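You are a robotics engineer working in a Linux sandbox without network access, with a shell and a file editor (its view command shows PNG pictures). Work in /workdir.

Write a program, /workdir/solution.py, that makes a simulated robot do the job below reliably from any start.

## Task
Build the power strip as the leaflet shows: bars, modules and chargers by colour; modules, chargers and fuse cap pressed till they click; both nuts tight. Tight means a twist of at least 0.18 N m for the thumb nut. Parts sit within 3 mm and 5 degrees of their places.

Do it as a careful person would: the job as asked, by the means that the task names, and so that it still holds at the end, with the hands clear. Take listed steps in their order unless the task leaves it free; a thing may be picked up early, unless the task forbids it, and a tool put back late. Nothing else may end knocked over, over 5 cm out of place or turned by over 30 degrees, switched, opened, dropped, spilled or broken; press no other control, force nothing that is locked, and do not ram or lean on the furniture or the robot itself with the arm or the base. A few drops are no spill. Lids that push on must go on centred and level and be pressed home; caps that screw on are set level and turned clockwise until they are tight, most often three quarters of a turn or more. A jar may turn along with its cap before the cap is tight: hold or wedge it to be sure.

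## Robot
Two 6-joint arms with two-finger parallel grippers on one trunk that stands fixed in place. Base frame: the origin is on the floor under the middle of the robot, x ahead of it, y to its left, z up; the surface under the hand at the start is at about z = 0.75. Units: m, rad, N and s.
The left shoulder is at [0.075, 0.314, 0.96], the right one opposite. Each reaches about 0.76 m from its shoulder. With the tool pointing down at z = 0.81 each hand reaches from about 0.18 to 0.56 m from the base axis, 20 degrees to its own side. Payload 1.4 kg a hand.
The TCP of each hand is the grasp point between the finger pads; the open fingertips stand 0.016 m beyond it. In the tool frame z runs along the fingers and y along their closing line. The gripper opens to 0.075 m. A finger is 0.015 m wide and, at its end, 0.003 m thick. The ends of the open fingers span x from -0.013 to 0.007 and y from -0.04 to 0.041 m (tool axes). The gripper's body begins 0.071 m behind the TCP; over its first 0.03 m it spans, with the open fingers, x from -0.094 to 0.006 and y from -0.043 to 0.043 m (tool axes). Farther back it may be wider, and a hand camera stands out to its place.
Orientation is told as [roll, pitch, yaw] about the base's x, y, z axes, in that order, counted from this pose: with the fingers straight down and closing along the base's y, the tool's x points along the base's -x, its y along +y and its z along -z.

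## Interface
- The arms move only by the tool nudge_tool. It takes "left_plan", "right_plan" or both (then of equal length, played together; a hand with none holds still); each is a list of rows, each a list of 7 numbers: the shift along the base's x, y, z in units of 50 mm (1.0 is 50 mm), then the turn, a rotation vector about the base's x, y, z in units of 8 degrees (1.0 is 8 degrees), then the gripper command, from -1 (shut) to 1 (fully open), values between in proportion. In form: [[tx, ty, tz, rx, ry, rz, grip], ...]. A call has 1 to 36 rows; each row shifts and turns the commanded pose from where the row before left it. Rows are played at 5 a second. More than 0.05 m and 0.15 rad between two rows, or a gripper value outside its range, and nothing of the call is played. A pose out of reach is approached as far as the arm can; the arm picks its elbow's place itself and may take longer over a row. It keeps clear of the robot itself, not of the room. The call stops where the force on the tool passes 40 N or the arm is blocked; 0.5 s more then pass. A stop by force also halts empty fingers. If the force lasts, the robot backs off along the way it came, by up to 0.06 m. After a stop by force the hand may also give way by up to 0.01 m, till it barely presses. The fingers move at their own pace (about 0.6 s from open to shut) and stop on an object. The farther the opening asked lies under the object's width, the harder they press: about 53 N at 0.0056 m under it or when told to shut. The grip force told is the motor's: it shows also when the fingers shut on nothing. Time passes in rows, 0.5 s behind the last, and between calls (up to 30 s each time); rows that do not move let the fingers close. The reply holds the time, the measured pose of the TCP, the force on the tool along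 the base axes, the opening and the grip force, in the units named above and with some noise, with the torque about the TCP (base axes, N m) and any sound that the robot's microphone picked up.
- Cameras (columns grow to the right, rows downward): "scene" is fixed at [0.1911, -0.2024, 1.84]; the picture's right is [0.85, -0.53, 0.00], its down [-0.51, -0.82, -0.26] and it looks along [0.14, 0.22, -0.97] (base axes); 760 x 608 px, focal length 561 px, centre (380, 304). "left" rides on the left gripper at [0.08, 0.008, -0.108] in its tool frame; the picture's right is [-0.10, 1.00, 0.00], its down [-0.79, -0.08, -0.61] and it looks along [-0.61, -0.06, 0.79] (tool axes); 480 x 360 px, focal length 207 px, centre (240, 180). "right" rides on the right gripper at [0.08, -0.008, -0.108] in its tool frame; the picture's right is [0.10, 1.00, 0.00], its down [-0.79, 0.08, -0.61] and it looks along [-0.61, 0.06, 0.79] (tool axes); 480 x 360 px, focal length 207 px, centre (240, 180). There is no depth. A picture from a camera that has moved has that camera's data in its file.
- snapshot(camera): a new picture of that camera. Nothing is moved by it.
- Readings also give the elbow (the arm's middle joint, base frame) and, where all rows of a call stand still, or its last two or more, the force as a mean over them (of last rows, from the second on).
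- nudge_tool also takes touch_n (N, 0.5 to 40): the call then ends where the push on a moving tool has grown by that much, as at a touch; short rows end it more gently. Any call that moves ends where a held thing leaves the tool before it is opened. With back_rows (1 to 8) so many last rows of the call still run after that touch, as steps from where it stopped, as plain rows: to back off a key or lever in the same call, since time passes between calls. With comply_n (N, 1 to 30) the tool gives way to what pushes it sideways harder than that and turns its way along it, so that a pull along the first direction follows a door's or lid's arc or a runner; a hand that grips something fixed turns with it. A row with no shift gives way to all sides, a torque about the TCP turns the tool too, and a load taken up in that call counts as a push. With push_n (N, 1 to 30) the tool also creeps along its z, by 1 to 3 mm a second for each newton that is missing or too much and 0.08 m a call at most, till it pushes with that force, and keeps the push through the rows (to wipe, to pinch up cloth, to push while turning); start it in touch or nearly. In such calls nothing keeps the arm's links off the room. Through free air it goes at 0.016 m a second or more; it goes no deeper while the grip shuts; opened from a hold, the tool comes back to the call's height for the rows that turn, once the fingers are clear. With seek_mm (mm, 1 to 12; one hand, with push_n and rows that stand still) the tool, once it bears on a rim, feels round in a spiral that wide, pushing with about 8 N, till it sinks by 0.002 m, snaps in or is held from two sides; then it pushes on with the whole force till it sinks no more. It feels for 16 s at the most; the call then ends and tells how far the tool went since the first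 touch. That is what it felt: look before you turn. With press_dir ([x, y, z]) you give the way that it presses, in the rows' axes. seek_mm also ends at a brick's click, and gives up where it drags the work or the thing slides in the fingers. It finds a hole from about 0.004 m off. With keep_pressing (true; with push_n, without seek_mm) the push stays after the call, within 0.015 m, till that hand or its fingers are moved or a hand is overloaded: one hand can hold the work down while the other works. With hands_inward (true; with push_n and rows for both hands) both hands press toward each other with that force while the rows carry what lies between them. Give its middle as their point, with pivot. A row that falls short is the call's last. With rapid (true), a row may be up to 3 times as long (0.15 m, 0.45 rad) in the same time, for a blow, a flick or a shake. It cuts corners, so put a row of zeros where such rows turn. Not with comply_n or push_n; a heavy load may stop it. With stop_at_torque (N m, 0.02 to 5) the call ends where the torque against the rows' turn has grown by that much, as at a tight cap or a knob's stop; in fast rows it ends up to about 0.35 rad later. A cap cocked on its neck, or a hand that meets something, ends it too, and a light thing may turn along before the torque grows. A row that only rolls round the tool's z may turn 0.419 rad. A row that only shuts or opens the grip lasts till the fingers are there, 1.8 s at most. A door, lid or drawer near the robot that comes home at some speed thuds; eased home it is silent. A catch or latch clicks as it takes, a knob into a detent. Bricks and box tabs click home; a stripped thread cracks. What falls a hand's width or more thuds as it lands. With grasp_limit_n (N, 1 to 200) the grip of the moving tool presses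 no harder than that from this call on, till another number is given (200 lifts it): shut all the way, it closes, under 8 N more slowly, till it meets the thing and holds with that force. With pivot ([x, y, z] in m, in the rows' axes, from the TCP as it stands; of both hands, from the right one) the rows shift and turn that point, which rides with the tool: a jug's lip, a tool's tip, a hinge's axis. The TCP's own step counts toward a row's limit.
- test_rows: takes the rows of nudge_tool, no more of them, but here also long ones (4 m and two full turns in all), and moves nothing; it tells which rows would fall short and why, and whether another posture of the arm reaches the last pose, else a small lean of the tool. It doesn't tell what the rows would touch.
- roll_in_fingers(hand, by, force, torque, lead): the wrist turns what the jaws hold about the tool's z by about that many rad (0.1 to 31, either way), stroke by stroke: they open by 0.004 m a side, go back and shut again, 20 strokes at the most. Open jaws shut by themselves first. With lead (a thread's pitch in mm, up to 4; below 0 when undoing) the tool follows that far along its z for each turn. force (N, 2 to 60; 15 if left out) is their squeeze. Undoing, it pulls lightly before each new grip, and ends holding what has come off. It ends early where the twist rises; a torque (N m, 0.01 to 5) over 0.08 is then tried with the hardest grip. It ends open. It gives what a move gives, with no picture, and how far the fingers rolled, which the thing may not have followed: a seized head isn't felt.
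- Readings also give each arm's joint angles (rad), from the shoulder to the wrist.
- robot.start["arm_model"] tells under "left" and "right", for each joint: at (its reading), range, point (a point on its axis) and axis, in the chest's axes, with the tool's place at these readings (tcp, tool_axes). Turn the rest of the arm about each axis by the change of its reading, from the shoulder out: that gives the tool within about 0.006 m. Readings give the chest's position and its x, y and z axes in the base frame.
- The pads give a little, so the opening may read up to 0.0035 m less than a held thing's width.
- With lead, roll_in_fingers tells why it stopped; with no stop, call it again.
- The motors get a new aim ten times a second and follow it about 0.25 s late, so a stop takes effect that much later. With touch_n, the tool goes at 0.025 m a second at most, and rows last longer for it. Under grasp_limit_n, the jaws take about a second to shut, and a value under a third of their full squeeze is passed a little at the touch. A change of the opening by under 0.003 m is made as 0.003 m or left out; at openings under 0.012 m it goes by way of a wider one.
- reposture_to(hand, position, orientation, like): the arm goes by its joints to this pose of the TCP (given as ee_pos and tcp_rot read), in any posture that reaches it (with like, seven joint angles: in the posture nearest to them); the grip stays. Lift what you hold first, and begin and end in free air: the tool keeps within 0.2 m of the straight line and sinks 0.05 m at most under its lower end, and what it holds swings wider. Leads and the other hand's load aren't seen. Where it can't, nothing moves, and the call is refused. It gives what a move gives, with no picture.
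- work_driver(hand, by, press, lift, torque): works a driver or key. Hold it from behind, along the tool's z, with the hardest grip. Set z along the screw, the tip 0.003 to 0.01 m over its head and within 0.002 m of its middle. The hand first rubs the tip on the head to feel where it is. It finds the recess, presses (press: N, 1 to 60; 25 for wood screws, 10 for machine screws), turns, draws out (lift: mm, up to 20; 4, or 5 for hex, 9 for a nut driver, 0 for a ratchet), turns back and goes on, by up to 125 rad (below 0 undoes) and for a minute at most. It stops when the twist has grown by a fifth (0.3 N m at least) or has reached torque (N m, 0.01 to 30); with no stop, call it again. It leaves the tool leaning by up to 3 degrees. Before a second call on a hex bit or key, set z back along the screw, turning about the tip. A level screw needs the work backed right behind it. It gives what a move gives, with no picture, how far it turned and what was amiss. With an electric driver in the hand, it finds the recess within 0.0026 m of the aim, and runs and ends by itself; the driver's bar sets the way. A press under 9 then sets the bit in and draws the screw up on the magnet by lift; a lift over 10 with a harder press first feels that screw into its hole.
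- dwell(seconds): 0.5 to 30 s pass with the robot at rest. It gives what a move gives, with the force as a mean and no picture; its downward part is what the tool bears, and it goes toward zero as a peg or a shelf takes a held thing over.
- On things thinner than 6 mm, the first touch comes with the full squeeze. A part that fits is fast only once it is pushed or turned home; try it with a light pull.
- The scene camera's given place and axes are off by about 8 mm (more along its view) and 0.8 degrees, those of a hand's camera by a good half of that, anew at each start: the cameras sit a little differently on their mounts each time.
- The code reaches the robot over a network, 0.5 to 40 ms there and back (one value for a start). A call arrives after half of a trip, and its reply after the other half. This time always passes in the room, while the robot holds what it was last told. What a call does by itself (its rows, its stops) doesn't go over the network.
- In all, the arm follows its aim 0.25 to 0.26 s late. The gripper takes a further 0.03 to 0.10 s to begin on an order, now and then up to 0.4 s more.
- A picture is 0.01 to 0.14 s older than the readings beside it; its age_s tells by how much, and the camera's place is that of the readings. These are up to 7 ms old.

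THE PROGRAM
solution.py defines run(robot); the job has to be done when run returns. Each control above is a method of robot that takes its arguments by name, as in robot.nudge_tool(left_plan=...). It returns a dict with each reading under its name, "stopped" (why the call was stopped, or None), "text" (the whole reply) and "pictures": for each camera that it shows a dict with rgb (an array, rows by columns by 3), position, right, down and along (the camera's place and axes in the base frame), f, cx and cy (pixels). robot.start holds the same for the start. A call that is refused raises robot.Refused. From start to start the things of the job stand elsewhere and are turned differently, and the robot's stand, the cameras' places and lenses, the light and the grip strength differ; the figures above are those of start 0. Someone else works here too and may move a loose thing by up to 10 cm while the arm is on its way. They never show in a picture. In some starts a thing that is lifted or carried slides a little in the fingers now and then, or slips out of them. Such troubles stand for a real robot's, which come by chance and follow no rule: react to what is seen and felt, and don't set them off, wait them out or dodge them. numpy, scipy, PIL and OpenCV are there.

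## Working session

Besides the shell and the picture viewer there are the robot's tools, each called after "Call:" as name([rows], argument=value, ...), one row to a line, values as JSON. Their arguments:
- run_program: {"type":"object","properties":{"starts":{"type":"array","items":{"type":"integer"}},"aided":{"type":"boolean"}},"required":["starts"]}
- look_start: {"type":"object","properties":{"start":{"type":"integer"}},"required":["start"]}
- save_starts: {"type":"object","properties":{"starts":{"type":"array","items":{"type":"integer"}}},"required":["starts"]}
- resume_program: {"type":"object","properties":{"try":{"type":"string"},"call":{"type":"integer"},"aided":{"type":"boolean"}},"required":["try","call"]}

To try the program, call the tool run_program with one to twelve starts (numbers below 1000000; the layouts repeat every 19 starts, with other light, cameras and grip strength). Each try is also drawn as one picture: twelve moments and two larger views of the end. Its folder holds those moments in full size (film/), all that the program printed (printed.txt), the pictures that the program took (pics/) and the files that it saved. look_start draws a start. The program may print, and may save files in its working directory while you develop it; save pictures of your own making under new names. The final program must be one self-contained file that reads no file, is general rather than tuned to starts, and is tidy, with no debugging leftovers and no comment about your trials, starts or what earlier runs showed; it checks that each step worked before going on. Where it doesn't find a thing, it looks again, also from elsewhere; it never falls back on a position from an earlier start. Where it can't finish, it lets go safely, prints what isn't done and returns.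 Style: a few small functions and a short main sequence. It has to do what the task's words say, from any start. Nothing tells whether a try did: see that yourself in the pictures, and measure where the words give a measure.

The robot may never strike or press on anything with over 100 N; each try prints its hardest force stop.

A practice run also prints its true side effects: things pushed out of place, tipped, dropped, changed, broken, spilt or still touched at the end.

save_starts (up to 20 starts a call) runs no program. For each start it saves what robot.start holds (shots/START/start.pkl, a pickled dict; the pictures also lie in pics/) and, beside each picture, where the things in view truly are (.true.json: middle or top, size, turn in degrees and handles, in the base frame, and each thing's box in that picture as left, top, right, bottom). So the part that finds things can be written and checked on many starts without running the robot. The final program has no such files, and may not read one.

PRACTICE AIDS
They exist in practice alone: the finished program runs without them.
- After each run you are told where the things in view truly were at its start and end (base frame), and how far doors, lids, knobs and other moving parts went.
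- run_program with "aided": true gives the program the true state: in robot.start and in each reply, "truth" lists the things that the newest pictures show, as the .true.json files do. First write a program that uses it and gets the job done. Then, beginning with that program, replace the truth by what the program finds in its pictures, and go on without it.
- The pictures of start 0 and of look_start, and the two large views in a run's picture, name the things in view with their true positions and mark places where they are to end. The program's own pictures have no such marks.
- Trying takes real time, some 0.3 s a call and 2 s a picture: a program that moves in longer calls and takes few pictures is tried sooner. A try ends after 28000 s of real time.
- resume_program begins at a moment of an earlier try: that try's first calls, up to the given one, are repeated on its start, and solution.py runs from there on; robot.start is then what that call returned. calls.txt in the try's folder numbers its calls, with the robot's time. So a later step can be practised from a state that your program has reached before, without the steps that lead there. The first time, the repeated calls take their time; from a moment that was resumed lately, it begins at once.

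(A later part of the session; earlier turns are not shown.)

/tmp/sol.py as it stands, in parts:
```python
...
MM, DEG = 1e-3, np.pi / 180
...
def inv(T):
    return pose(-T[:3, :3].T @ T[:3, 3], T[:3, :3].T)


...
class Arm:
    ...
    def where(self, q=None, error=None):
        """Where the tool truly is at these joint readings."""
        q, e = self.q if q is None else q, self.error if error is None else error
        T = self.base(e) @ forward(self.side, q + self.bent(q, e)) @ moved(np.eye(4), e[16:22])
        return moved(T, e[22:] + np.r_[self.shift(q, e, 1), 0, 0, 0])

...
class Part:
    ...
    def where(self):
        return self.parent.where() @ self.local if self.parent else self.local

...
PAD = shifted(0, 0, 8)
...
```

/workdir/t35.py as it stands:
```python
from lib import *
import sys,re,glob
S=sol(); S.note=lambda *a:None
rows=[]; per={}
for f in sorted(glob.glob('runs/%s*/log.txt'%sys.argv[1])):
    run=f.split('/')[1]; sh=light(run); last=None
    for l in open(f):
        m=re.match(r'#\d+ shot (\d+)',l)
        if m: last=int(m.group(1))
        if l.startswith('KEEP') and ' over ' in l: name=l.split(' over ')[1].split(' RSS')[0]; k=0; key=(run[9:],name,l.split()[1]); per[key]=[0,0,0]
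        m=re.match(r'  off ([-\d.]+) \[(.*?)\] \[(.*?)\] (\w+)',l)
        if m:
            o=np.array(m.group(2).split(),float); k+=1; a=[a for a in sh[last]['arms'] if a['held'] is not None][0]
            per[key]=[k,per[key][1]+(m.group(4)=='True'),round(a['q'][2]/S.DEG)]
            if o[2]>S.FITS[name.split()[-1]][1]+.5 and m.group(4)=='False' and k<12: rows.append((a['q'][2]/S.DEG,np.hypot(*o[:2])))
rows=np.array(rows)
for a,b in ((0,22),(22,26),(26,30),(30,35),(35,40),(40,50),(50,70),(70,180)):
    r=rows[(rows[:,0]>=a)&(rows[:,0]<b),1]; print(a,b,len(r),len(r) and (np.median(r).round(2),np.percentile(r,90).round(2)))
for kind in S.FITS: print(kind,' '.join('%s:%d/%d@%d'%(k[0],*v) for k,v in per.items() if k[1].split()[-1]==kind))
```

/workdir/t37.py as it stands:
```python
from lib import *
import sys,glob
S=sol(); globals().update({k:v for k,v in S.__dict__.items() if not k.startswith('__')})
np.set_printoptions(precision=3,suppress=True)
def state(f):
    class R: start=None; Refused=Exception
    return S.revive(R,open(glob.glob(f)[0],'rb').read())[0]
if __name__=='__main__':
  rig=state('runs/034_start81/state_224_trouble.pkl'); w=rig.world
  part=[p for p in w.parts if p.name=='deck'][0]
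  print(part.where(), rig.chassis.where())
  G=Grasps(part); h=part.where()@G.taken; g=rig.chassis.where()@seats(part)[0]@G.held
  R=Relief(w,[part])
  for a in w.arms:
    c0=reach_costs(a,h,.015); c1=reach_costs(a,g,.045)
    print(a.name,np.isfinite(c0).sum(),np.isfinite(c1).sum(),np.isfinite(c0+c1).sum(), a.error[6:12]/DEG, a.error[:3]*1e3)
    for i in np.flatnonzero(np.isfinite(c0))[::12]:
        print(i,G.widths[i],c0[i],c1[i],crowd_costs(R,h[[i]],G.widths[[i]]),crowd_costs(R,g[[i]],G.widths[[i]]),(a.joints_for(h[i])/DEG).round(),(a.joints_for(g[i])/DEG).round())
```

```bash
cd /workdir && ./st 034_start77 '^#1507' 22 '^see|shot|route|KEEP|TRUE|miss' 170;  ./st 034_start85 '^#1100' 5 '^see|shot|route|KEEP|TRUE|miss' 170; grep -n "TROUBLE" runs/034_start79/log.txt | head -3; ./st 034_start79 '^#398' 14 '^see|shot|route|KEEP|TRUE|miss' 150
```

```text
#1507 1923.0 l 2 at [528.7 103.2 838.5] lag [-8.8 1.9 -10. ] F [0.2 0.1 2.4] w 19.6
 off [0.3 1.3 3.7 0.5 -0.2 -0.1]
#1508 1925.9 l 12 at [525.8 105.3 834.2] lag [-74.1 31.3 -73.1] F [0.7 -0.3 13.4] w 19.6
#1509 1928.2 l 9 at [522.4 107.1 829.7] lag [-121.2 52.7 -101.9] F [0.3 -0.3 19.6] w 19.6
#1510 1930.8 l 8 at [530.4 103.5 838.9] lag [0. 0. 0.] F [2.1 -1.1 25.1] w 19.6 stops so far: 1 stopped in row 8 (left hand): the arm was blocked
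TROUBLE fuse cap the arm was stopped
#1512 1936.6 r 20 at [259.3 -478.9 950.8] lag [-0.1 -0.2 0.3] F [-0.2 0.1 -0.4] w 34.7 stops so far: 1
#1513 1940.2 l 15 at [460.5 246.4 777.7] lag [10.9 -4.3 17.2] F [1.1 -0.7 -0.4] w 19.6 stops so far: 1
#1515 1941.2 l 2 at [468.1 243.6 773.7] lag [6.5 -4.8 10. ] F [1.9 0.3 0.6] w 19.6 stops so far: 1
#1516 1942.2 l 2 at [467.8 243.5 773.9] lag [10.9 -5.1 17.2] F [0.4 -0.9 -0.2] w 19.6 stops so far: 1
#1517 1943.1 l 2 at [468.9 242.8 776.3] lag [15.2 -5.6 19.6] F [-0.8 -0.1 -0.1] w 19.6 stops so far: 1
#1518 1944.0 l 2 at [471.3 242.7 777.7] lag [14.3 -4.5 19. ] F [0.2 -0.9 0.6] w 19.6 stops so far: 1
#1519 1945.1 l 3 at [469.7 243. 772.8] lag [3. -3.3 5.7] F [-1.2 0.7 3.6] w 19.6 stops so far: 1
#1520 1946.3 l 2 {G: 200} at [466.9 243.3 770.7] lag [5.8 -3.6 7.8] F [-0.5 0.2 1.4] w 34.7 stops so far: 1
#1521 1947.8 l 5 at [467.1 244.4 816. ] lag [13.1 -4.3 18. ] F [0.6 -0.3 -0.6] w 34.7 stops so far: 1
way fuse cap 3.5216 [(0, 3169, 6)] 24 2
#1522 1954.9 l 14 at [474.6 244.3 815.1] lag [10.6 -5.5 15.5] F [-2. 0.4 0.5] w 45.6 stops so far: 1
#1524 1956.3 l 3 at [472.8 241.6 796. ] lag [9.9 -6.3 13.3] F [-0.4 0.5 0.1] w 34.7 stops so far: 1
#1526 1957.7 l 3 at [473.8 241. 772.2] lag [9.6 -4.3 14.2] F [0.3 0.1 0.4] w 34.7 stops so far: 1
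#1528 1959.2 l 2 {G: 200} at [473.8 240.9 771.9] lag [9.8 -4.5 14.2] F [-0.2 0.5 -0.2] w 19.6 stops so far: 1
#1529 1961.1 l 7 at [475. 240.6 803.1] lag [12.1 -4.8 19.6] F [0.5 0. 0.4] w 19.6 stops so far: 1
in hand [1.8 -0.1 -1.9 -0.4 0.9 -0. ] 0.0196
#1100 1624.6 l 5 at [468.8 156.1 833.7] lag [0. 0. 0.] F [-1.3 0.4 26.9] w 19.8 heard: snap stops so far: 1, the hardest at 56 N stopped in row 5 (left hand): the force o
TROUBLE fuse cap the arm was stopped
#1102 1631.2 r 24 at [259.2 -480.1 952. ] lag [-0.7 1.4 -2.2] F [1.4 0. -0.8] w 41.0 stops so far: 1, the hardest at 56 N
#1103 1636.8 l 25 at [432.8 201.7 838.7] lag [-77.3 71.3 -39.2] F [3.3 -17.1 13.8] w 21.2 heard: pop stops so far: 1, the hardest at 56 N
#1105 1640.7 l 12 at [438.9 197.4 841.7] lag [0. 0. 0.] F [-2. -1.9 6.4] w 21.2 stops so far: 2, the hardest at 56 N stopped in row 12 (left hand): the force on the tool 
1479:TROUBLE white module the hand cannot get there
1498:TROUBLE white module the hand cannot get there
1517:TROUBLE white module the hand cannot get there
#398 496.0 l 2 at [271.6 401.1 793. ] lag [16. -5.3 29.3] F [-0.8 -0.9 0.1] w 54.1
#400 497.1 l 2 at [276.3 397.8 792.7] lag [16.9 -6.5 29.8] F [-1. -0.4 -0.3] w 54.1
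#401 498.0 l 2 at [277.4 397.7 792.5] lag [15.9 -6.9 29.9] F [-0.5 -0.3 0. ] w 54.1
#402 498.9 l 2 at [277.7 397.7 792.6] lag [15.4 -6.7 29.8] F [-0.2 0.4 -0.3] w 54.1
#403 499.9 l 2 at [277.1 397.8 792.6] lag [15.1 -6.6 29.8] F [0.9 -0.2 -0.3] w 54.1
#404 500.8 l 2 at [276.2 396.8 792. ] lag [16.5 -6.7 30.5] F [1.3 0.6 0.2] w 54.1
#405 501.8 l 2 at [275.9 397.5 792.1] lag [16.4 -5.8 30.2] F [-0.9 -0.8 0.9] w 54.1
TROUBLE white module the hand cannot get there
way white module 4.2587 [(0, 19, 1)] 2 3
#406 504.6 l 9 at [273.2 394.6 811.3] lag [16.7 -5.9 30.6] F [1.2 0.9 0.2] w 65.1
#408 505.6 l 2 at [276.5 394.9 790.9] lag [13.6 -6.3 28.4] F [1.7 0.5 -1.2] w 54.1
#409 506.5 l 2 at [277.3 395.4 792.5] lag [16.6 -5.8 31. ] F [0.8 -0.6 -0.3] w 54.1
#410 507.5 l 2 at [276.8 396.4 792.8] lag [16.4 -6. 30.8] F [-1.3 0.4 0.7] w 54.1
#411 508.4 l 2 at [276.9 396.4 792.8] lag [16.4 -7. 30.8] F [-0.3 -0.4 -1.2] w 54.1
```

```bash
cd /workdir && ./st 034_start79 '^#377' 24 '^see|shot|route|KEEP|TRUE|miss' 250 | sed 's/left hand out of reach, approached as far as the arm can//'
```

```text
#377 467.8 l 3 at [433.4 101.7 816.2] lag [-0.5 0. -3.5] F [-0.3 -1.4 3.5] w 39.0
 off 8.2 [-2.2 1.1 2.9 -0.1 0. -0.2] [-0.1 0.5] False [-0.3 -1.4 3.5]
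#380 469.5 l 2 at [432.9 100.7 816.3] lag [0. 0. 0.] F [0.4 -2.6 2.4] w 39.0 : row 1 (row 1: the arm would meet the other arm; short by 0.006 m and 0.017 rad)
 off [-1.2 0.5 3. -0. -0.1 -0.4]
#381 470.2 l 7 at [432.9 100.7 816.3] lag [0. 0. 0.] F [0.6 -1.3 2.2] w 39.0 : row 1 (row 1: the arm would meet the other arm; short by 0.011 m and 0.035 rad)
#382 470.9 l 9 at [432.9 100.7 816.3] lag [0. 0. 0.] F [0.3 -2.1 2.1] w 39.0 : row 1 (row 1: the arm would meet the other arm; short by 0.012 m and 0.035 rad)
#383 473.7 l 11 at [429. 99.6 805.4] lag [-47.4 16.5 -65.3] F [-1.2 -0.7 24.4] w 39.0 heard: snap
#384 475.6 l 8 at [431.7 99.4 810.7] lag [0. 0. 0.] F [0.8 -2.1 10.9] w 39.0 : row 7 (row 7: the arm would meet the other arm; short by 0.011 m and 0.035 rad)
#385 476.5 l 2 at [431.7 99.5 810.7] lag [-0.7 0.2 -1.5] F [2.4 -4. 10.6] w 39.0
PRESSED True 29 [0.2 -1. -2.5 -0.4 -0.7 -0.3]
#386 477.9 l 2 {G: 200} at [432.2 99.6 812.7] lag [0. 0. 0.] F [0.4 -0.3 0.1] w 54.0 : row 1 (row 1: the arm can't take that pose from this posture; short by 0.0 m and 0.07 rad)
#387 479.4 l 5 at [422.4 106.6 826.1] lag [11.7 -5.6 35.1] F [-0.2 -0.1 -1.4] w 54.1
PLACED grey module True [0.6 0.1 -1.7 1.8 0.2 -0.5]
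===== install white module
way white module 3.0854 [(0, 14, 1)] 2 2
#390 485.5 r 21 at [260.6 -481.2 952.1] lag [-2.2 2.5 -0.4] F [-0.1 -0.3 -1. ] w 70.5
#391 490.8 l 23 at [261. 404.8 806.7] lag [15.4 -6.6 29.6] F [0.7 0.4 -0.9] w 65.1
guess white module [271.9 401.4 750. ] [-0. 0. 1.] 0.8468
guess white module [271.9 401.3 750. ] [-0. 0. 1.] 0.6573
#394 492.2 l 3 at [267.9 403. 794.6] lag [16.1 -5.1 24.8] F [-1.7 0.3 3.3] w 54.1
#395 493.2 l 2 at [269.6 401.7 795.3] lag [16.6 -5.4 26.9] F [-0.9 0.1 0.4] w 54.1
#396 494.1 l 2 at [271.4 401.1 795.4] lag [16. -5.4 26.8] F [-0.3 0.4 1. ] w 54.1
#397 495.1 l 2 at [271.6 401.1 793. ] lag [15.9 -5.4 29.3] F [-0.6 -0.3 -0.1] w 54.1
#398 496.0 l 2 at [271.6 401.1 793. ] lag [16. -5.3 29.3] F [-0.8 -0.9 0.1] w 54.1
```

```bash
cd /workdir && export OMP_NUM_THREADS=1 && cat t33.py; python3 t33.py 034 | cut -c1-220; python3 t33.py 032 | cut -c1-220; python3 t35.py 034 | cut -c1-260
```

```text
from lib import *
import sys,re,glob
S=sol(); S.note=lambda *a:None
G={k:S.Grasps(S.Part(n)) for k,n in (('bar','green bar'),('deck','deck'))}
for f in sorted(glob.glob('runs/%s*/log.txt'%sys.argv[1])):
    log=open(f).read()
    for m in re.finditer(r'^way (\w+ bar|deck) ([\d.]+) \[\((\d), (\d+), \d+\)\] (\d)',log,re.M):
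        kind=m.group(1).split()[-1]
        if float(m.group(2))<5.3 or (kind=='bar' and m.group(5)=='1'): continue
        g=G[kind].taken[int(m.group(4))]; p=(g@S.PAD)[:3,3]*1e3
        rest=log[m.end():]; rest=rest[:re.search(r'^(PLACED|TROUBLE).*',rest,re.M).end()]
        ws=re.findall(r"grasp_limit_n': (\d+)\} at \[\s*(\S+)\s+\S+\s+([\d.]+).* w ([\d.]+)",rest)
        ih=re.search(r'in hand (.*\])',rest)
        print(f[14:16],m.group(1),'P',p.round(),'roll',round(np.arcsin(g[2,1])/S.DEG),'pitch',round(np.arcsin(g[0 if kind=='bar' else 1,2])/S.DEG),[(a,d) for a,b,c,d in ws[:2]],ih and re.sub(' +',' ',ih.group(1)),'steps',rest.count('  off'),rest.split('\n')[-1][:40])
77 brown bar P [ 0.  0. 10.] roll 15 pitch -28 [('6', '3.1'), ('200', '2.2')] [-1. 0. -1.8 0.6 0.8 0.5] steps 95 TROUBLE brown bar it does not go in
77 green bar P [ 0.  0. 10.] roll 24 pitch -35 [('6', '4.2'), ('200', '2.0')] [ 0.5 0.1 0.6 0.5 -2.6 0.6] steps 23 PLACED green bar True [-1.3 -0.3  0.7 -1
77 blue bar P [80. -0.  3.] roll 6 pitch -28 [('6', '2.8'), ('200', '2.2')] [ 0.5 -0.7 0.5 0.2 0.3 0.3] steps 33 PLACED blue bar True [-0.1  0.1  0.   0.
77 deck P [ 0.  0. 14.] roll 0 pitch 35 [('15', '4.5'), ('200', '3.9')] [ 2.1 -0. 1. -0.1 0.1 -0.2] steps 6 PLACED deck True [ 0.5  0.1 -0.4  0.  -0
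79 green bar P [-80.   0.   3.] roll 0 pitch 7 [('15', '2.5'), ('200', '2.5')] [-0.7 0.1 -1.3 -0. 0.2 -0.2] steps 9 PLACED green bar True [ 0.1 -0.3  0.1 -0
81 brown bar P [80.  0.  3.] roll 15 pitch -28 [('6', '3.8'), ('200', '2.3')] [ 0.6 0.3 0.6 0.1 1.9 -0.3] steps 7 PLACED brown bar True [ 0.6 -0.  -0.4  0
81 green bar P [80.  0.  7.] roll 24 pitch -35 [('6', '5.7'), ('200', '3.0')] [-0.9 0.1 0.3 3.6 1.7 -2.7] steps 9 PLACED green bar True [-0.9 -0.3  0.5  1
81 blue bar P [80.  0.  3.] roll 6 pitch -42 [('6', '10.3')] None steps 0 TROUBLE blue bar the fingers did not clo
81 blue bar P [80.  0.  3.] roll 6 pitch -42 [('6', '2.7'), ('200', '2.7')] [ 0.7 -0.5 -0.7 0. 0.1 0.2] steps 12 PLACED blue bar True [-0.9  0.  -0.4  2.
85 brown bar P [0. 0. 3.] roll 3 pitch -28 [('6', '2.9'), ('200', '2.2')] [-0.2 -0. 0.5 -0.3 -0.1 -0. ] steps 8 PLACED brown bar True [ 0.8 -0.1 -0.9  0
85 green bar P [ 0.  0. 10.] roll 15 pitch -14 [('6', '2.5'), ('200', '2.5')] [-2.4 -0.2 -2.8 0.4 -0. 0.1] steps 21 PLACED green bar True [-0.8 -0.1  0.3 -0
85 deck P [ 0.  0. 14.] roll 0 pitch 28 [('15', '4.3'), ('200', '4.0')] [ 2.3 -0. 1.3 -0.3 -0.1 -0.1] steps 5 PLACED deck True [ 0.1  0.2 -0.7  0.   0
86 brown bar P [0. 0. 3.] roll -6 pitch 0 [('6', '2.9'), ('200', '2.2')] [-0.9 -0.2 1.5 -0.2 -0.1 0.1] steps 9 PLACED brown bar True [ 1.1 -0.  -0.3  1
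86 green bar P [ 0.  0. 10.] roll 24 pitch 0 [('6', '0.0')] None steps 0 TROUBLE green bar the fingers did not cl
86 green bar P [ 0.  0. 10.] roll -24 pitch 14 [] None steps 0 TROUBLE green bar it is not where it was
87 brown bar P [ 0.  0. 10.] roll 30 pitch -21 [('6', '2.6'), ('200', '1.9')] [-0.8 0.3 -2.6 0.6 0.2 0.3] steps 21 PLACED brown bar True [ 1.   0.   1.  -0
87 green bar P [0. 0. 3.] roll 6 pitch -35 [('6', '2.9'), ('200', '2.2')] [-0.7 -0. -0. 0.3 -0.1 -0.2] steps 7 PLACED green bar True [ 0.2 -0.3  0.7  1
87 blue bar P [0. 0. 3.] roll 0 pitch -28 [('15', '2.6'), ('200', '2.6')] [-0.9 -0.1 0.6 0.1 0.6 0.2] steps 9 PLACED blue bar True [ 0.9  0.1  0.2  1.
87 deck P [0. 0. 2.] roll -9 pitch 9 [('15', '55.7'), ('200', '55.2')] [1.2 0.2 0.6 0.1 0.1 0.3] steps 6 PLACED deck True [-0.3 -0.4  0.6  0.4 -0
90 green bar P [ 0.  0. 10.] roll 12 pitch -21 [('6', '2.9'), ('200', '2.1')] [-1.5 -0.4 -2.3 0.1 -1. 0.4] steps 14 PLACED green bar True [-1.7 -0.3  0.1  0
92 brown bar P [0. 0. 3.] roll -6 pitch 7 [('6', '3.0'), ('200', '2.2')] [ 0.8 0.1 -0.6 -0.1 3.1 0.2] steps 8 PLACED brown bar True [ 2.6 -0.1 -0.6  0
92 green bar P [ 0.  0. 10.] roll 15 pitch -14 [('6', '3.3'), ('200', '2.2')] [-1.1 -0.2 -2.2 0.3 -0.8 0.3] steps 13 PLACED green bar True [-0.1  0.1  0.9  2
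92 deck P [ 0.  0. 14.] roll 0 pitch 28 [('15', '4.4'), ('200', '4.1')] [2.4 0.1 1.2 0. 0.1 0.1] steps 5 PLACED deck True [ 0.3 -0.5 -0.7  0.   0
58 brown bar P [ 0.  0. 10.] roll 15 pitch -35 [('6', '3.2'), ('200', '2.0')] [-0.5 -0.1 -0.4 0.2 -1.4 0.4] steps 9 PLACED brown bar True [-0.2  0.2 -2.1  0
58 green bar P [ 0.  0. 10.] roll 24 pitch -35 [('6', '4.6'), ('200', '2.0')] [ 0.6 0.7 -1.9 -0. 2.3 -1.2] steps 69 TROUBLE green bar it does not go in
75 brown bar P [ 0.  0. 10.] roll 15 pitch -35 [('6', '3.2'), ('200', '2.1')] [ 0. 0. -1.7 0.3 -0.9 0.4] steps 10 PLACED brown bar True [ 0.6 -0.5 -0.  -1
75 green bar P [ 0.  0. 10.] roll 27 pitch -35 [('6', '2.9'), ('200', '2.3')] [-0.6 0.2 0.9 0.1 -0.8 -0.9] steps 14 PLACED green bar True [-1.  -0.2  1.2 -0
75 blue bar P [40.  0.  3.] roll -6 pitch -14 [('6', '2.9'), ('200', '2.3')] [-0.4 0.1 -0.5 -0. 4.3 0.4] steps 11 PLACED blue bar True [ 1.4 -0.5  2.2  0.
75 deck P [ 0.  0. 14.] roll 0 pitch 35 [('15', '4.4'), ('200', '4.0')] [ 2.2 0.1 1. -0.1 0.4 0.4] steps 6 PLACED deck True [ 1.2 -0.4 -0.6  0.4  0
0 22 5 (np.float64(3.76), np.float64(9.72))
22 26 3 (np.float64(2.9), np.float64(3.74))
26 30 2 (np.float64(9.54), np.float64(10.11))
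30 35 0 0
35 40 4 (np.float64(1.71), np.float64(2.28))
40 50 69 (np.float64(1.33), np.float64(2.26))
50 70 113 (np.float64(1.0), np.float64(2.47))
70 180 72 (np.float64(1.19), np.float64(2.25))
bar 77:94/25@87 77:8/0@88 77:22/2@58 77:32/12@67 79:7/0@66 79:8/0@54 79:6/0@55 81:6/0@53 81:8/0@45 81:11/1@44 83:7/0@96 85:7/0@78 85:19/4@58 85:9/0@48 86:8/0@67 87:20/2@69 87:6/0@68 87:8/0@50 90:9/0@46 90:12/2@58 90:8/1@48 92:7/0@50 92:12/1@46 92:8/0@48 93:6/0
deck 77:5/0@71 79:5/0@56 85:4/0@66 87:5/0@56 90:8/0@79 92:4/0@59 93:5/0@86
module 77:4/0@55 77:4/0@51 77:6/1@46 77:4/0@46 77:4/0@87 77:4/0@52 79:5/1@86 79:19/6@80 85:4/0@66 85:4/0@62 85:3/0@58 85:6/1@51 85:4/0@47 85:4/0@44 87:7/1@59 87:4/0@50 87:4/0@53 87:5/1@48 87:4/0@79 87:3/0@78 90:3/0@68 90:4/0@58 90:11/4@53 90:4/0@51 90:4/0@90 9
block 77:5/0@51 77:6/0@51 85:6/0@91 85:6/0@67 87:8/2@68 87:7/1@74 90:5/1@44 90:5/0@99 92:6/0@87 92:6/0@61 93:6/0@46 93:5/0@107
plate 77:7/0@45 85:7/0@53 87:28/10@56 90:13/3@72 92:55/25@50 92:14/4@51 93:12/2@88
nut 77:4/0@47 77:4/0@58 85:7/0@115 85:9/3@62 87:8/2@68 87:4/0@61 90:9/2@55 90:7/1@83 92:6/1@102 92:6/1@88 93:5/0@118 93:5/0@99
fuse 77:5/0@45 85:6/0@64 87:12/3@26 90:4/0@64 92:3/0@58 93:1/0@73
cap 77:10/3@108 77:9/2@51 85:9/2@65 90:10/4@61 92:13/7@71
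charger 77:10/4@55 77:5/0@52 77:10/2@53 90:5/1@61 90:4/0@101 90:5/1@71 92:2/0@70 92:4/0@84 92:5/0@56
```

```bash
cd /workdir && export OMP_NUM_THREADS=1 && cat ins.py; python3 ins.py 034_start92 'face plate' 0 0 24 | cut -c1-170; python3 ins.py 034_start87 'face plate' 0 0 28 | cut -c1-170
```

```text
# ins.py RUN 'name' [nth] [from] [to]: insertion steps with truth relative to chassis
from lib import *
import sys,re
S=sol(); S.note=lambda *a:None
run,name=sys.argv[1:3]; nth,lo,hi=[int(x) for x in sys.argv[3:]+['0','0','999'][len(sys.argv)-3:]]
sh=light(run); log=open('runs/%s/log.txt'%run).read()
seg=log.split(' over %s RSS'%name)[nth+1]; seg=seg[:re.search(r'^(PLACED|TROUBLE).*',seg,re.M).end()]
q=''; k=0
for l in seg.split('\n'):
    m=re.match(r'#\d+ shot (\d+)',l)
    if m: last=int(m.group(1))
    m=re.match(r'see (.)\w+ %s \d+ (\S+) (.)'%name,l)
    if m: q+=' %s%s%s'%(m.group(1),m.group(2)[1:],'!'*(m.group(3)=='T'))
    m=re.match(r'  off ([-\d.]+) \[(.*?)\] \[(.*?)\] (\w+) \[(.*)\]',l)
    if m or l.startswith(('PRESSED','PLACED','TROUBLE')):
        T=[t for i in (last,last-1) for t in sh[i]['truth'] or []]; tt=''
        ch=[t for t in T if t['name']=='strip chassis']; a=[a for a in sh[last]['arms'] if a['held'] is not None]
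        c=sorted([t for t in T if S._nm(t['name'])==name],key=lambda t:S.size(t['centre']-a[0]['reading'][:3,3]) if a else 0)
        if ch and c: tt='T%s t%s y%d'%((S.turn(-S.Z*ch[0]['yaw']*S.DEG)@(np.array(c[0]['centre'])-ch[0]['centre'])*1e3).round(),c[0].get('tilt'),(c[0]['yaw']-ch[0]['yaw']+90)%180-90)
        if lo<=k<hi: print(re.sub(' +',' ','%d%s %s | %s'%(last,q,tt,'h%s ->[%s] %s F%s'%(m.group(1),m.group(2),'HOP '+m.group(3) if m.group(4)=='True' else '',m.group(5).split()[2]) if m else l)).replace('[ ','[').replace(' ]',']'))
        q=''; k+=1
309 r.77 l.7 l.72 r.73 T[-2. -1. 54.] t1 y-1 | h34.1 ->[-2.9 -2.1 17.1 -0.4 0.5 0.3] F-1.4
311 l.7 r.67 T[-3. -2. 37.] t0 y0 | h17.6 ->[-0.9 -0. 16.6 -0.2 0. 0.3] F-1.3
313 l.68 r.66 T[-0. -1. 37.] t0 y0 | h16.6 ->[-1. -0.4 14.7 -0.4 0.1 0.1] F0.3
315 l.67 r.7 T[-0. -1. 35.] t1 y0 | h15.1 ->[-0.5 -0.4 14.2 -0.3 0.3 -0.] F-1.5
317 l.67 r.69 T[-0. -1. 35.] t1 y0 | h15.1 ->[-0.7 0.4 12.5 -0.2 0.3 -0.1] F-1.2
319 l.73 r.71 T[0. 0. 33.] t1 y0 | h13.6 ->[-0.8 0.5 13.4 -0.4 0.4 0.] F-0.6
321 l.74 r.69 T[0. 0. 34.] t1 y0 | h14.3 ->[-0.6 0.3 9.5 -0.2 0.3 0.] F-0.5
323 l.61 r.73 T[0. 0. 30.] t0 y0 | h10.3 ->[-1.1 0.4 9.8 -0.4 0.3 -0.] F0.2
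325 l.61 r.73 T[0. 0. 30.] t0 y0 | h10.6 ->[-1.1 0.4 8.7 -0.2 0.3 0.1] F3.3
327 l.63 r.67 T[0. 0. 29.] t0 y0 | h9.3 ->[-1. 0.3 9.2 -0.2 0.1 0.1] F0.2
329 l.58 r.73 T[0. 0. 29.] t0 y0 | h9.4 ->[-1.3 0.2 9.2 -0.2 0.3 0.1] F0.2
331 l.57 r.68 T[0. 0. 29.] t0 y0 | h9.7 ->[1.3 4.3 16.8 0.6 -0.1 0.1] HOP -0. 0. F5.1
333 l.64 r.7 T[3. 4. 37.] t1 y0 | h17.5 ->[1.4 2.7 17.8 0.4 -0.1 0.1] HOP 0. -0. F1.5
335 l.64 r.72 T[3. 2. 37.] t1 y0 | h17.4 ->[1.1 2.3 17.1 0.7 -0.2 -0.] F3.1
337 l.65 r.7 T[3. 2. 37.] t1 y0 | h17.6 ->[1.3 -0.4 17.1 -0. -0.2 0.3] HOP 0.2 0.2 F0.2
339 l.68 r.67 T[3. -1. 37.] t0 y0 | h17.7 ->[0.7 -0.1 17.4 0.1 -0.3 0.] F3.5
341 l.68 r.68 T[3. -1. 37.] t0 y0 | h18.0 ->[0.1 0. 17.2 0.3 -0.2 -0.3] HOP -0.4 -0.1 F2.3
343 l.77 r.68 T[2. -0. 37.] t1 y0 | h17.8 ->[-0.5 -2.2 17. -0.1 0. 0.3] HOP 0.4 -0.3 F2.5
345 l.72 r.65 T[1. -3. 37.] t0 y0 | h17.1 ->[-0.2 -1.4 16.9 0.1 -0.1 0.] HOP -0.2 0.5 F3.5
347 l.64 r.68 T[2. -2. 37.] t1 y0 | h17.5 ->[0.7 -0.5 17.4 0.2 -0.2 -0.1] HOP -0.3 -0.5 F1.6
349 l.72 r.7 T[3. -1. 37.] t1 y0 | h17.7 ->[0.7 -0.2 17.1 0.3 -0.3 -0.1] F2.5
351 l.75 r.71 T[3. -1. 37.] t1 y0 | h17.7 ->[1.3 0.1 17.6 0.1 -0.1 0.1] HOP 0.7 0.2 F0.1
353 l.75 r.73 T[3. -0. 37.] t1 y0 | h17.6 ->[2.2 1.2 16.9 0.2 -0.3 -0.1] F0.6
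355 l.68 r.71 T[4. 1. 37.] t1 y0 | h17.5 ->[0.1 0.4 16.9 0.1 -0.3 -0.3] HOP -0.7 0.3 F2.7
347 l.78 r.92 r.92 l.77 T[2. -3. 55.] t1 y0 | h35.2 ->[2. -1.9 20.7 -0.4 -0.2 -0.1] F-1.2
349 r.88 l.77 T[2. -2. 41.] t0 y0 | h21.0 ->[0.3 1.2 19.4 0.1 0.1 -0.] F-0.3
351 r.86 l.78 T[0. 1. 40.] t0 y0 | h19.7 ->[0.8 0.1 16.1 -0.1 0.1 -0.] F-0.4
353 r.88 l.78 T[1. 1. 37.] t0 y0 | h16.7 ->[0.2 -0. 13.8 -0. 0.2 -0.] F-0.1
355 r.88 l.77 T[0. 0. 34.] t0 y0 | h14.3 ->[-1.1 0. 12.1 0.1 0.2 0.] F-0.4
357 r.85 l.75 T[-1. 0. 32.] t0 y0 | h12.3 ->[0.3 -0.1 8.9 -0.2 -0.2 0.] F-1.4
359 r.76 l.71 T[-1. 0. 29.] t0 y0 | h9.7 ->[-0.9 0.5 9.2 -0.1 0.1 0.1] F0.6
361 r.77 l.72 T[-1. 1. 29.] t0 y0 | h9.1 ->[-0.1 0.3 8.6 -0.1 0. -0.] F3.9
363 r.76 l.71 T[-1. 1. 29.] t0 y0 | h9.2 ->[0.1 0.4 9.1 -0.1 -0.1 -0.] HOP -0. 0. F1.1
365 r.79 l.7 T[-1. 1. 29.] t0 y0 | h9.5 ->[0. 0.5 9.3 0.1 -0.1 0.1] F4.5
367 r.8 l.73 T[-1. 1. 29.] t0 y0 | h9.4 ->[-1.6 2.9 16.6 0.5 0.2 0.] HOP 0. -0. F4.4
369 r.76 l.77 T[-2. 3. 37.] t1 y0 | h17.6 ->[0.4 -0.6 14.8 -0.1 -0.1 0.1] HOP 0.2 0.2 F-0.7
371 r.89 l.74 T[0. 0. 34.] t0 y0 | h14.4 ->[0.6 -0.5 11.4 0. -0. -0.1] F-1.3
373 r.87 l.72 T[0. 0. 31.] t0 y0 | h11.4 ->[0.3 -0.1 9.8 -0. -0.1 0.1] F-1.3
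375 r.8 l.73 T[-1. 0. 30.] t0 y0 | h10.3 ->[0. 0.1 9.1 0.2 0.2 -0.] F1.5
377 r.77 l.72 T[-1. 0. 29.] t0 y0 | h9.5 ->[-0. -0.1 8.9 0.1 0.2 -0.] F3.5
379 r.78 l.71 T[-1. 0. 29.] t0 y0 | h9.4 ->[0.5 0. 9.3 0.1 -0.1 -0.1] HOP -0.4 -0.1 F-0.5
381 r.79 l.69 T[0. 0. 29.] t0 y0 | h9.4 ->[0.6 -0. 9.1 0.1 -0.1 0.] F3.
383 r.76 l.71 T[0. 0. 29.] t0 y0 | h9.2 ->[0.9 -0.4 9.2 0.2 0. 0.] HOP 0.4 -0.2 F1.
385 r.79 l.69 T[-1. 0. 29.] t0 y0 | h9.3 ->[0.2 -0.1 9.2 0.2 0.2 0.] F1.8
387 r.75 l.69 T[-1. 0. 29.] t0 y0 | h9.5 ->[0.2 0.4 9.3 -0. -0. 0.] HOP -0.2 0.5 F1.8
389 r.78 l.7 T[-1. 1. 29.] t0 y0 | h9.4 ->[0.2 0.4 9.1 -0.1 -0. -0.] F4.9
391 r.79 l.69 T[-1. 1. 29.] t0 y0 | h9.3 ->[0.2 -0.1 9.6 0.1 0.1 -0.2] HOP -0.3 -0.5 F2.9
393 r.8 l.7 T[-1. 0. 29.] t0 y0 | h9.4 ->[0.4 1.1 16. 0.5 0.1 0.2] HOP 0.7 0.2 F4.4
395 r.79 l.79 T[-1. 1. 37.] t0 y0 | h17.0 ->[-1.8 1.6 17.3 0.2 0.4 0.] HOP -0.7 0.3 F2.3
397 r.86 l.78 T[-2. 2. 37.] t0 y0 | h18.0 ->[1.8 -0.7 13.4 0.1 -0.3 -0.2] HOP 0.4 -0.7 F-1.3
399 r.88 l.74 T[1. -0. 33.] t1 y0 | h14.0 ->[1.4 -1.1 7.5 0. -0.1 0.2] F-1.6
401 r.83 l.58 T[-0. -1. 28.] t0 y0 | h7.1 ->[1.1 -0.9 4.2 0.1 -0.1 0.] F-0.8
```

```bash
cd /workdir && cat rp.py; export OMP_NUM_THREADS=1; python3 ins.py 034_start85 'green bar' 0 0 24 | cut -c1-170; python3 ins.py 034_start77 'blue bar' 0 0 20 | cut -c1-170
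```

```text
# rp.py KINDREGEX RUN... [-v]: replay the filter over recorded insertions; error of the estimated offset against truth
from lib import *
import sys,re,glob,os
from multiprocessing import Pool
S=sol(); NOTES=[]; S.note=lambda *a:NOTES.append(a)
V='-v' in sys.argv; args=[a for a in sys.argv[1:] if a!='-v']; MAXN=int(os.environ.get('N',30))
def some(run,lo,hi):
    out={}
    with open(f'/workdir/runs/{run}/shots.pkl','rb') as f:
        for i in range(hi+1):
            d=pickle.load(f)
            if i>=lo: d['pic']['rgb']=cv2.imdecode(d['pic']['rgb'],1); out[i]=d
    return out
def cases():
    for pat in args[1:]:
        for f in sorted(glob.glob('runs/%s*/log.txt'%pat)):
            log=open(f).read()
            for m in re.finditer(r'^KEEP \d+ over (%s)( RSS.*)?$'%args[0],log,re.M):
                a=log.rfind('in hand',0,m.start())
                if 'TROUBLE' in log[a:m.start()]: continue
                e=re.search(r'^(PRESSED|TROUBLE)',log[m.end():],re.M)
                if not e: continue
                idx=[int(x) for x in re.findall(r'shot (\d+)',log[m.end():m.end()+e.start()])]
                yield f.split('/')[1],m.group(1),int(re.findall(r'shot (\d+)',log[:a])[-1]),idx[0],min(idx[-1],idx[0]+MAXN)
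def one(c):
    run,name,i0,i1,i2=c; sh=some(run,i0,i2); w,arm,v=world_of(S,sh[i0],run); holder=arm; part=arm.held; out=[]; errs=[]
    class R: world=w; arms=w.arms; chassis=[p for p in w.parts if p.name=='chassis'][0]; view=staticmethod(lambda arm:v)
    for p in w.parts:
        if p.kind=='bar' and p.parent is R.chassis: p.shape=S.SHADED_BAR
    for i in range(i0,i2+1):
        d=sh[i]
        for a,s in zip(w.arms,d['arms']):
            way=S.size(S.gap(s['reading'],a.reading)*[1,1,1,.2,.2,.2])+abs(s['force'][2]-a.force[2])*1e-3
            for k in ('reading','q','play','width','force'): setattr(a,k,s[k])
            keep=np.exp(-way/.08); a.error=a.error.copy(); a.error[-6:]*=keep
            w.loosen(a,S.Arm.ERRORS[-6:]*np.sqrt(1-keep**2+min(way/5e-3,.3)),keep)
        arm=w.arms[d['arm']=='right']; v=S.View(d['pic'],arm,w.postures()); NOTES.clear()
        if i==i1+2 and part.kind=='bar': part.shape,part.measured_in=S.SHADED_BAR,None
        if i==i0: S.look(R,arm,part)
        else: S.look(R,arm,part,R.chassis)
        T=[t for j in (i,i+1,i-1) if j in sh and abs(sh[j]['call']-d['call'])<2 for t in sh[j]['truth'] or []]
        c_=lambda p:S.apply(p.where(),(p.shape.low+p.shape.high)/2)
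        ch=[t for t in T if t['name']=='strip chassis']; t=sorted([t for t in T if S._nm(t['name'])==name],key=lambda t:S.size(t['centre']-c_(part)))
        if ch and t and S.size(t[0]['centre']-c_(part))<.04:
            Rm=R.chassis.where()[:3,:3].T
            e=Rm@(c_(part)-c_(R.chassis)+[0,0,.001]-np.array(t[0]['centre'])+ch[0]['centre'])*1e3
            tilt=np.arccos(min(1,abs(part.where()[2,2])))/S.DEG
            if i>i1+2 and arm is not holder: errs.append([*e,tilt-t[0].get('tilt',0)])
            n=[n for n in NOTES if n[0]=='see' and n[2]==name]
            out.append('  %d %s err %s tilt %.1f/%s %s'%(i,arm.name[0],e,tilt,t[0].get('tilt'),n and '%d %.2f %s'%(n[0][3],n[0][4],'!'*int(n[0][5]))))
    errs=np.array(errs).reshape(-1,4)
    return c,errs,out
if __name__=='__main__':
    A=[]
    with Pool(2) as P:
        for c,errs,out in P.imap(one,list(cases())):
            if len(errs): A.append(np.sqrt((errs**2).mean(0))); print(c[0][9:],c[1],c[2:],'first',errs[0],'rms',A[-1],'max',np.abs(errs).max(0))
            if V: print('\n'.join(out))
    print('mean rms',np.mean(A,0).round(2).tolist())
55 l.68 l.68 r.89 T[2. -4. 23.] t1 y0 | h39.8 ->[0.6 -2.6 22.6 -0.4 0.1 -0.5] F-1.3
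57 l.78 r.87 T[-0. -2. 6.] t1 y0 | h24.3 ->[-0.2 1.3 20.6 0.1 -0.1 0.1] F-0.4
59 l.86 r.74 T[-1. 2. 4.] t0 y0 | h20.4 ->[-1.3 0.2 17.9 -0. 0.1 0.2] F-0.1
61 l.82 r.78 T[-2. 0. 1.] t1 y0 | h18.2 ->[-0.7 0.4 15.4 0.2 -0. 0.1] F0.3
63 l.64 r.8 T[-2. 0. -1.] t2 y0 | h16.0 ->[-0.6 0.2 13.9 0.1 0.3 0.1] F-0.6
65 l.64 r.82 T[-2. 0. -2.] t2 y0 | h15.2 ->[-0.1 0.4 14.1 0.3 0.4 -0.] F0.
67 l.66 r.86 T[-2. 0. -2.] t2 y0 | h15.6 ->[-0.4 -0.6 11.1 0.1 0.5 -0.1] F0.3
69 l.68 r.65 T[-2. 0. -5.] t3 y0 | h12.3 ->[-0.2 -0.7 10.4 0.1 0.6 -0.1] F-0.9
71 l.62 r.67 T[-3. 0. -6.] t3 y0 | h11.9 ->[-0.4 -0.4 9.8 0.3 0.6 -0.1] F0.3
73 l.66 r.65 T[-3. 0. -6.] t4 y0 | h11.3 ->[-0.3 -1. 8.8 0. 0.1 -0.2] HOP -0. 0. F0.8
75 l.55 r.54 T[-4. -1. -7.] t4 y0 | h9.3 ->[-0.4 -0.9 8.4 -0.2 0.3 -0.] F1.4
77 l.6 r.51 T[-4. -1. -7.] t4 y0 | h9.4 ->[0.2 -0.9 8.9 -0.3 0.2 0.1] F4.7
79 l.61 r.89! T[-3. 0. -7.] t4 y0 | h16.1 ->[1.2 0.9 13.7 0.2 -0. -0.1] HOP 0. -0. F-0.8
81 l.66 r.89 T[-1. 1. -3.] t1 y0 | h14.2 ->[0.6 -1.3 10.6 -0.2 -0.1 -0.1] F-0.6
83 l.6 r.93 T[-2. -1. -7.] t1 y0 | h10.4 ->[-0. -0.2 6. -0.3 0. -0.1] F-0.8
85 l.61 r.91 T[-2. 0. -11.] t1 y0 | h6.4 ->[0.1 -1.1 4.8 -0.3 0.1 0.] F0.3
87 l.67 r.75 T[-2. -1. -12.] t1 y0 | h5.1 ->[1.2 -0.6 3.7 -0.3 -0. -0.1] F0.1
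91 l.64 r.67 l.64 r.6! T[-1. 0. -17.] t1 y0 | PRESSED False 5 [0.9 -0.5 1.7 -0.3 -1. -0.4]
91 T[-1. 0. -17.] t1 y0 | h3.7 ->[-0.4 -0.5 5.7 -0.5 -0. 0.2] HOP 0.8 0.4 F2.7
93 l.79! r.7 T[-1. -1. -13.] t2 y1 | h7.5 ->[0.9 -1.1 4.2 -0.4 -0.1 -0.4] HOP -1. -0.1 F-0.9
97 l.6 r.79 l.7 r.61 T[-2. 0. -16.] t2 y0 | PRESSED False 5 [-0.2 -0.2 1.6 -0.4 -0.3 -0.1]
99 l.78 r.32 T[-2. 0. -17.] t0 y0 | PLACED green bar True [-0.8 -0.1 0.3 -0.1 -0.2 0.2]
306 l.64 l.67 r.9 T[-0. 17. 24.] t1 y0 | h41.5 ->[-0. -1.2 26.3 -0. 0.3 -0.4] F-0.3
308 l.61 r.92 T[-0. 18. 10.] t1 y0 | h27.3 ->[0. -1.3 20.1 -0.3 0.1 0.1] F-0.2
310 l.82! r.9! T[-1. 18. 3.] t1 y0 | h21.3 ->[-0.6 -0.4 16.4 -0.2 0.2 0.1] F1.6
312 l.81 r.92 T[-5. 19. -1.] t2 y1 | h17.0 ->[-0.5 -0.2 16.3 -0.1 0.2 0.2] F0.5
314 l.82 r.92 T[-5. 19. -1.] t2 y1 | h16.9 ->[-0.4 0.1 15.9 -0.1 0.2 0.] F3.5
316 l.77 r.92 T[-5. 19. -1.] t2 y1 | h17.0 ->[-0.3 -0.3 16.5 -0. 0. 0.1] HOP -0. 0. F0.7
318 l.92! r.92 T[-5. 19. -1.] t2 y1 | h19.1 ->[-1.6 0.1 18. 0. 0.5 0.3] F2.8
320 l.77 r.91 T[-4. 19. 1.] t1 y1 | h19.0 ->[0.7 0.8 18.3 0.2 0.1 -0.1] HOP 0. -0. F2.3
322 l.81 r.92 T[-3. 20. 2.] t1 y0 | h18.7 ->[0.2 0.8 16.9 0. 0.3 0.2] HOP 0.2 0.2 F1.8
324 l.72 r.9 T[-3. 20. -2.] t2 y1 | h17.2 ->[0.4 0.9 16.4 0.4 0.2 0.] F1.7
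326 l.83 r.94 T[-3. 20. -1.] t2 y1 | h17.3 ->[0. 0.8 16.1 0.2 0.4 -0.] F1.8
328 l.86 r.92 T[-3. 20. -1.] t2 y1 | h17.5 ->[-1.2 0.2 17. -0.2 0.3 0.2] HOP -0.5 -0. F2.
330 l.84 r.91 T[-5. 20. -1.] t2 y1 | h17.5 ->[-0.3 -0.6 15.9 -0.4 0.2 0.1] HOP 0.5 -0.3 F1.5
332 l.7 r.91 T[-4. 19. -3.] t3 y1 | h16.3 ->[0. -0.2 16.3 -0.1 0.2 0.2] F-0.9
334 l.79 r.9 T[-4. 20. -2.] t3 y1 | h16.8 ->[-0. 0.8 15.9 0.3 -0. 0.2] F3.1
336 l.81 r.92 T[-3. 21. -3.] t3 y1 | h16.4 ->[0.1 0.7 16.4 0.1 -0.1 -0.3] HOP -0.2 0.6 F1.1
338 l.93 r.93 T[-2. 21. -2.] t3 y0 | h16.7 ->[0.4 1.7 16.2 0.4 -0.1 0.] F3.1
340 l.89 r.97 T[-2. 22. -3.] t4 y1 | h16.2 ->[-1.4 -3.7 15.4 -0.7 0.2 0.1] HOP -0.4 -0.6 F4.1
342 l.6 r.63 T[-4. 17. -4.] t4 y1 | h16.0 ->[1.1 2.4 16. 0.3 0.1 -0.2] HOP 0.8 0.2 F1.6
344 l.91 r.94 T[-3. 24. -3.] t5 y1 | h16.1 ->[1.5 4.4 14.2 0.4 -0. 0.5] F3.9
```

```bash
cd /workdir && export OMP_NUM_THREADS=1; for s in 87 93 85; do python3 ins.py 034_start$s 'fuse' 0 0 24 | cut -c1-150; echo; done; python3 ins.py 034_start92 'fuse cap' 0 0 16 | cut -c1-150
```

```text
467 l.69 l.73 r.61! T[-128. -9. 70.] t7 y-15 | h32.7 ->[-3.6 -9.6 23.1 -1.9 1.2 -0.1] F-1.2
469 l.82 r.81 T[-128. -7. 60.] t1 y-15 | h22.7 ->[1. -2.6 22.5 -0.1 0.4 -0.2] F-0.4
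471 l.75! r.72 T[-123. -2. 60.] t2 y-15 | h28.5 ->[2.5 -2.2 21.7 -0.3 0.3 -0.4] F0.3
473 l.86 r.89 T[-123. -2. 53.] t2 y-15 | h21.8 ->[0.6 0. 19.3 0. 0.1 -0.2] F-0.2
475 l.89 r.85 T[-125. 1. 51.] t2 y-15 | h19.1 ->[0.2 -0.6 15.5 -0.1 0.1 0.2] F-0.2
477 l.79 r.84! T[-125. 1. 47.] t2 y-15 | h15.7 ->[0.4 0.3 13.4 -0. -0.2 -0.2] F-0.2
479 l.86 r.9! T[-125. 2. 45.] t3 y-15 | h25.5 ->[0.5 1.6 25.5 0.9 -0.4 0.1] F3.3
481 l.61 r.92 T[-124. 2. 45.] t6 y-15 | h26.1 ->[-0.9 0.1 27.8 0.2 -0.1 0.] HOP -0. 0. F2.5
483 l.76! r.6 T[-125. -0. 47.] t7 y-15 | h15.6 ->[-0.6 -3.5 15.8 -0.8 0.1 0.] HOP 0. -0. F2.3
485 l.91 r.77 T[-126. -2. 47.] t3 y-15 | h15.7 ->[0.6 0.1 14. -0.4 -0. 0.1] HOP 0.2 0.2 F4.8
487 l.94 r.5! T[-125. 2. 45.] t3 y-14 | h26.4 ->[0.3 2.3 23.5 0.5 -0.4 -0.1] F3.6
489 l.57! r.85! T[-124. 1. 43.] t7 y-15 | h25.3 ->[0.6 3. 25. 1. -0.3 0.2] F2.9
493 l.86! r.45! l.0 r.25 T[-124. 0. 31.] t8 y-13 | PRESSED False 30 [-4.1 -3.7 -14.5 4.9 0.1 -0.1]
495 l.42 r.36 T[-124. 0. 31.] t7 y-14 | PLACED fuse False [-3.7 -2.5 -15. 4.9 0.1 0.]

469 l.87 l.82 r.91! T[-125. -0. 72.] t0 y-29 | h35.6 ->[-1.8 -0.1 19.1 -0.1 0.5 -0.] F0.1
473 l.92! r.39 T[-125. 1. 31.] t2 y-30 | PRESSED False 30 [-2.2 -0.9 -20.6 0.5 0.4 -0.5]
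475 T[-125. 1. 31.] t2 y-30 | PLACED fuse False [-2.2 -0.9 -20.7 0.5 0.4 -0.5]

414 l.69 l.64 r.94 T[-125. -1. 72.] t1 y-31 | h41.8 ->[0.3 1.1 28. 0.5 -0.2 0.1] F0.
416 l.72 r.48! T[-124. 1. 58.] t1 y-31 | h27.8 ->[-0.3 -0. 20.5 -0.1 0. -0.] F0.6
418 l.81 r.55 T[-124. 0. 51.] t1 y-31 | h20.3 ->[-1.3 -0.4 16.1 -0.1 0.3 0.] F0.4
420 l.81 r.0 T[-126. -0. 47.] t1 y-31 | h16.3 ->[-0.4 -0.4 14.7 -0.2 0.1 0.1] F1.8
422 l.8 r.0 T[-125. 1. 46.] t0 y-31 | h14.6 ->[-0.5 -0.3 14.6 -0.2 0.2 0.1] F1.2
424 l.82 r.0 T[-125. 1. 46.] t0 y-31 | h14.5 ->[-0.6 0. 13.3 0.1 0.1 0.] F4.4
428 l.81 r.76! l.73 T[-124. 0. 31.] t3 y-31 | PRESSED False 30 [-0.2 -0.1 -0.7 -0.6 0.3 0.]
430 l.88 r.72 T[-124. 0. 31.] t2 y-31 | PLACED fuse True [-0.3 -0.1 -2.6 -0.2 0.9 0.]

537 l.98 l.98 r.87 | h36.3 ->[-0.3 -1.7 22. -0.1 0.1 -0.1] F0.5
539 l.97 r.95 | h22.3 ->[0.5 -0.2 16.8 -0.2 0. 0.2] F-0.5
541 l.97 r.84 | h16.7 ->[0.4 -0.6 13.1 -0.1 -0.1 -0.4] F0.4
543 l.97 r.93 | h13.0 ->[0.3 -0.1 8.3 0. 0.1 0.1] F-0.4
545 l.98 r.87 | h8.2 ->[0.8 -1. 4.1 0. -0.1 -0.3] F0.3
547 l.98 r.87 | h4.0 ->[0.6 -0.2 3.6 0.1 -0. 0.] F3.5
549 l.98 r.9 | h3.8 ->[0.1 -1.7 4.1 -0.1 -0. 0.] HOP -0. 0. F3.6
551 l.97 r.92 | h3.9 ->[0.6 1.4 3.8 0.4 -0.2 0.] HOP 0. -0. F3.3
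553 l.97 r.9 | h3.9 ->[-0.3 -0.1 3.9 0.2 0. -0.] HOP 0.2 0.2 F1.7
555 l.95 r.92 | PRESSED False 34 [-0.4 1.3 4.1 0.9 -0. 0.2]
555 | h3.7 ->[-1.4 0. 3.8 0.1 -0.1 -0.3] HOP -1.4 -0.3 F2.
557 l.95 r.85 | PRESSED False 34 [-0.6 1. 4.4 0.4 -0.1 0.4]
557 | h3.6 ->[1.5 0.2 4. 0.3 -0.1 0.2] HOP 1.6 -1.1 F3.3
559 l.94 r.89 | PRESSED False 34 [0.4 2. 4.4 1.1 0.1 0.1]
559 | h3.9 ->[-0.8 3.6 3.9 0.2 -0.3 -0.] HOP -0.6 2.4 F4.2
561 l.94 r.71 | PRESSED False 34 [-1.5 3.5 4. 1.5 -0.2 0.7]
```

```bash
cd /workdir && for s in 92 90 77; do echo == $s; ./st 034_start$s 'over fuse cap' 200 '^see|shot|route|KEEP|TRUE|miss|off' 130 | sed '/PLACED/q' | awk '/snap|PRESSED|TROUBLE/{print;next} {n=split($0,a,"F \\["); split(a[2],b,"[] ]"); if (b[3]>26) print}' ; done; python3 - <<'E'
from t37 import *
for s in (92,90,77,85):
  for f in sorted(glob.glob('runs/034_start%d/state_*over_fuse_cap.pkl'%s)):
    rig=state(f); a=[a for a in rig.arms if a.held][0]
    print(s,a.name,(a.q/DEG).round(),np.degrees(np.arccos(-a.where()[2,2])).round(),(inv(a.held.local)@PAD)[:3,3]*1e3)
E
```

```text
== 92
PRESSED False 5 [2.8 0.4 -0.1 -0.5 -1.1 -0.4]
== 90
PRESSED False 5 [0.2 -0.2 -0.1 -0.1 -0.5 0.1]
== 77
PRESSED False 5 [0.2 3.3 1. 2.6 -1.3 -0.2]
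TROUBLE brown bar it does not go in
PRESSED False 5 [-0.3 2.4 0.8 1.4 -0.1 0. ]
92 left [-16.  46.  65.  64.  -0.   1.] 9.0 [-0.276 -1.029 16.1  ]
90 left [-33.  51.  55.  71.   1.  20.] 3.0 [-0.385 -0.166 15.462]
77 left [-22.  28. 104.   2.  -4.  -0.] 45.0 [ 0.188  0.142 18.435]
77 left [-23.  56.  47.  61.  -1.  -1.] 16.0 [ 1.94  -0.339 14.649]
85 left [-18.  49.  60.  70.   0.   3.] 5.0 [ 0.544  0.006 16.367]
```

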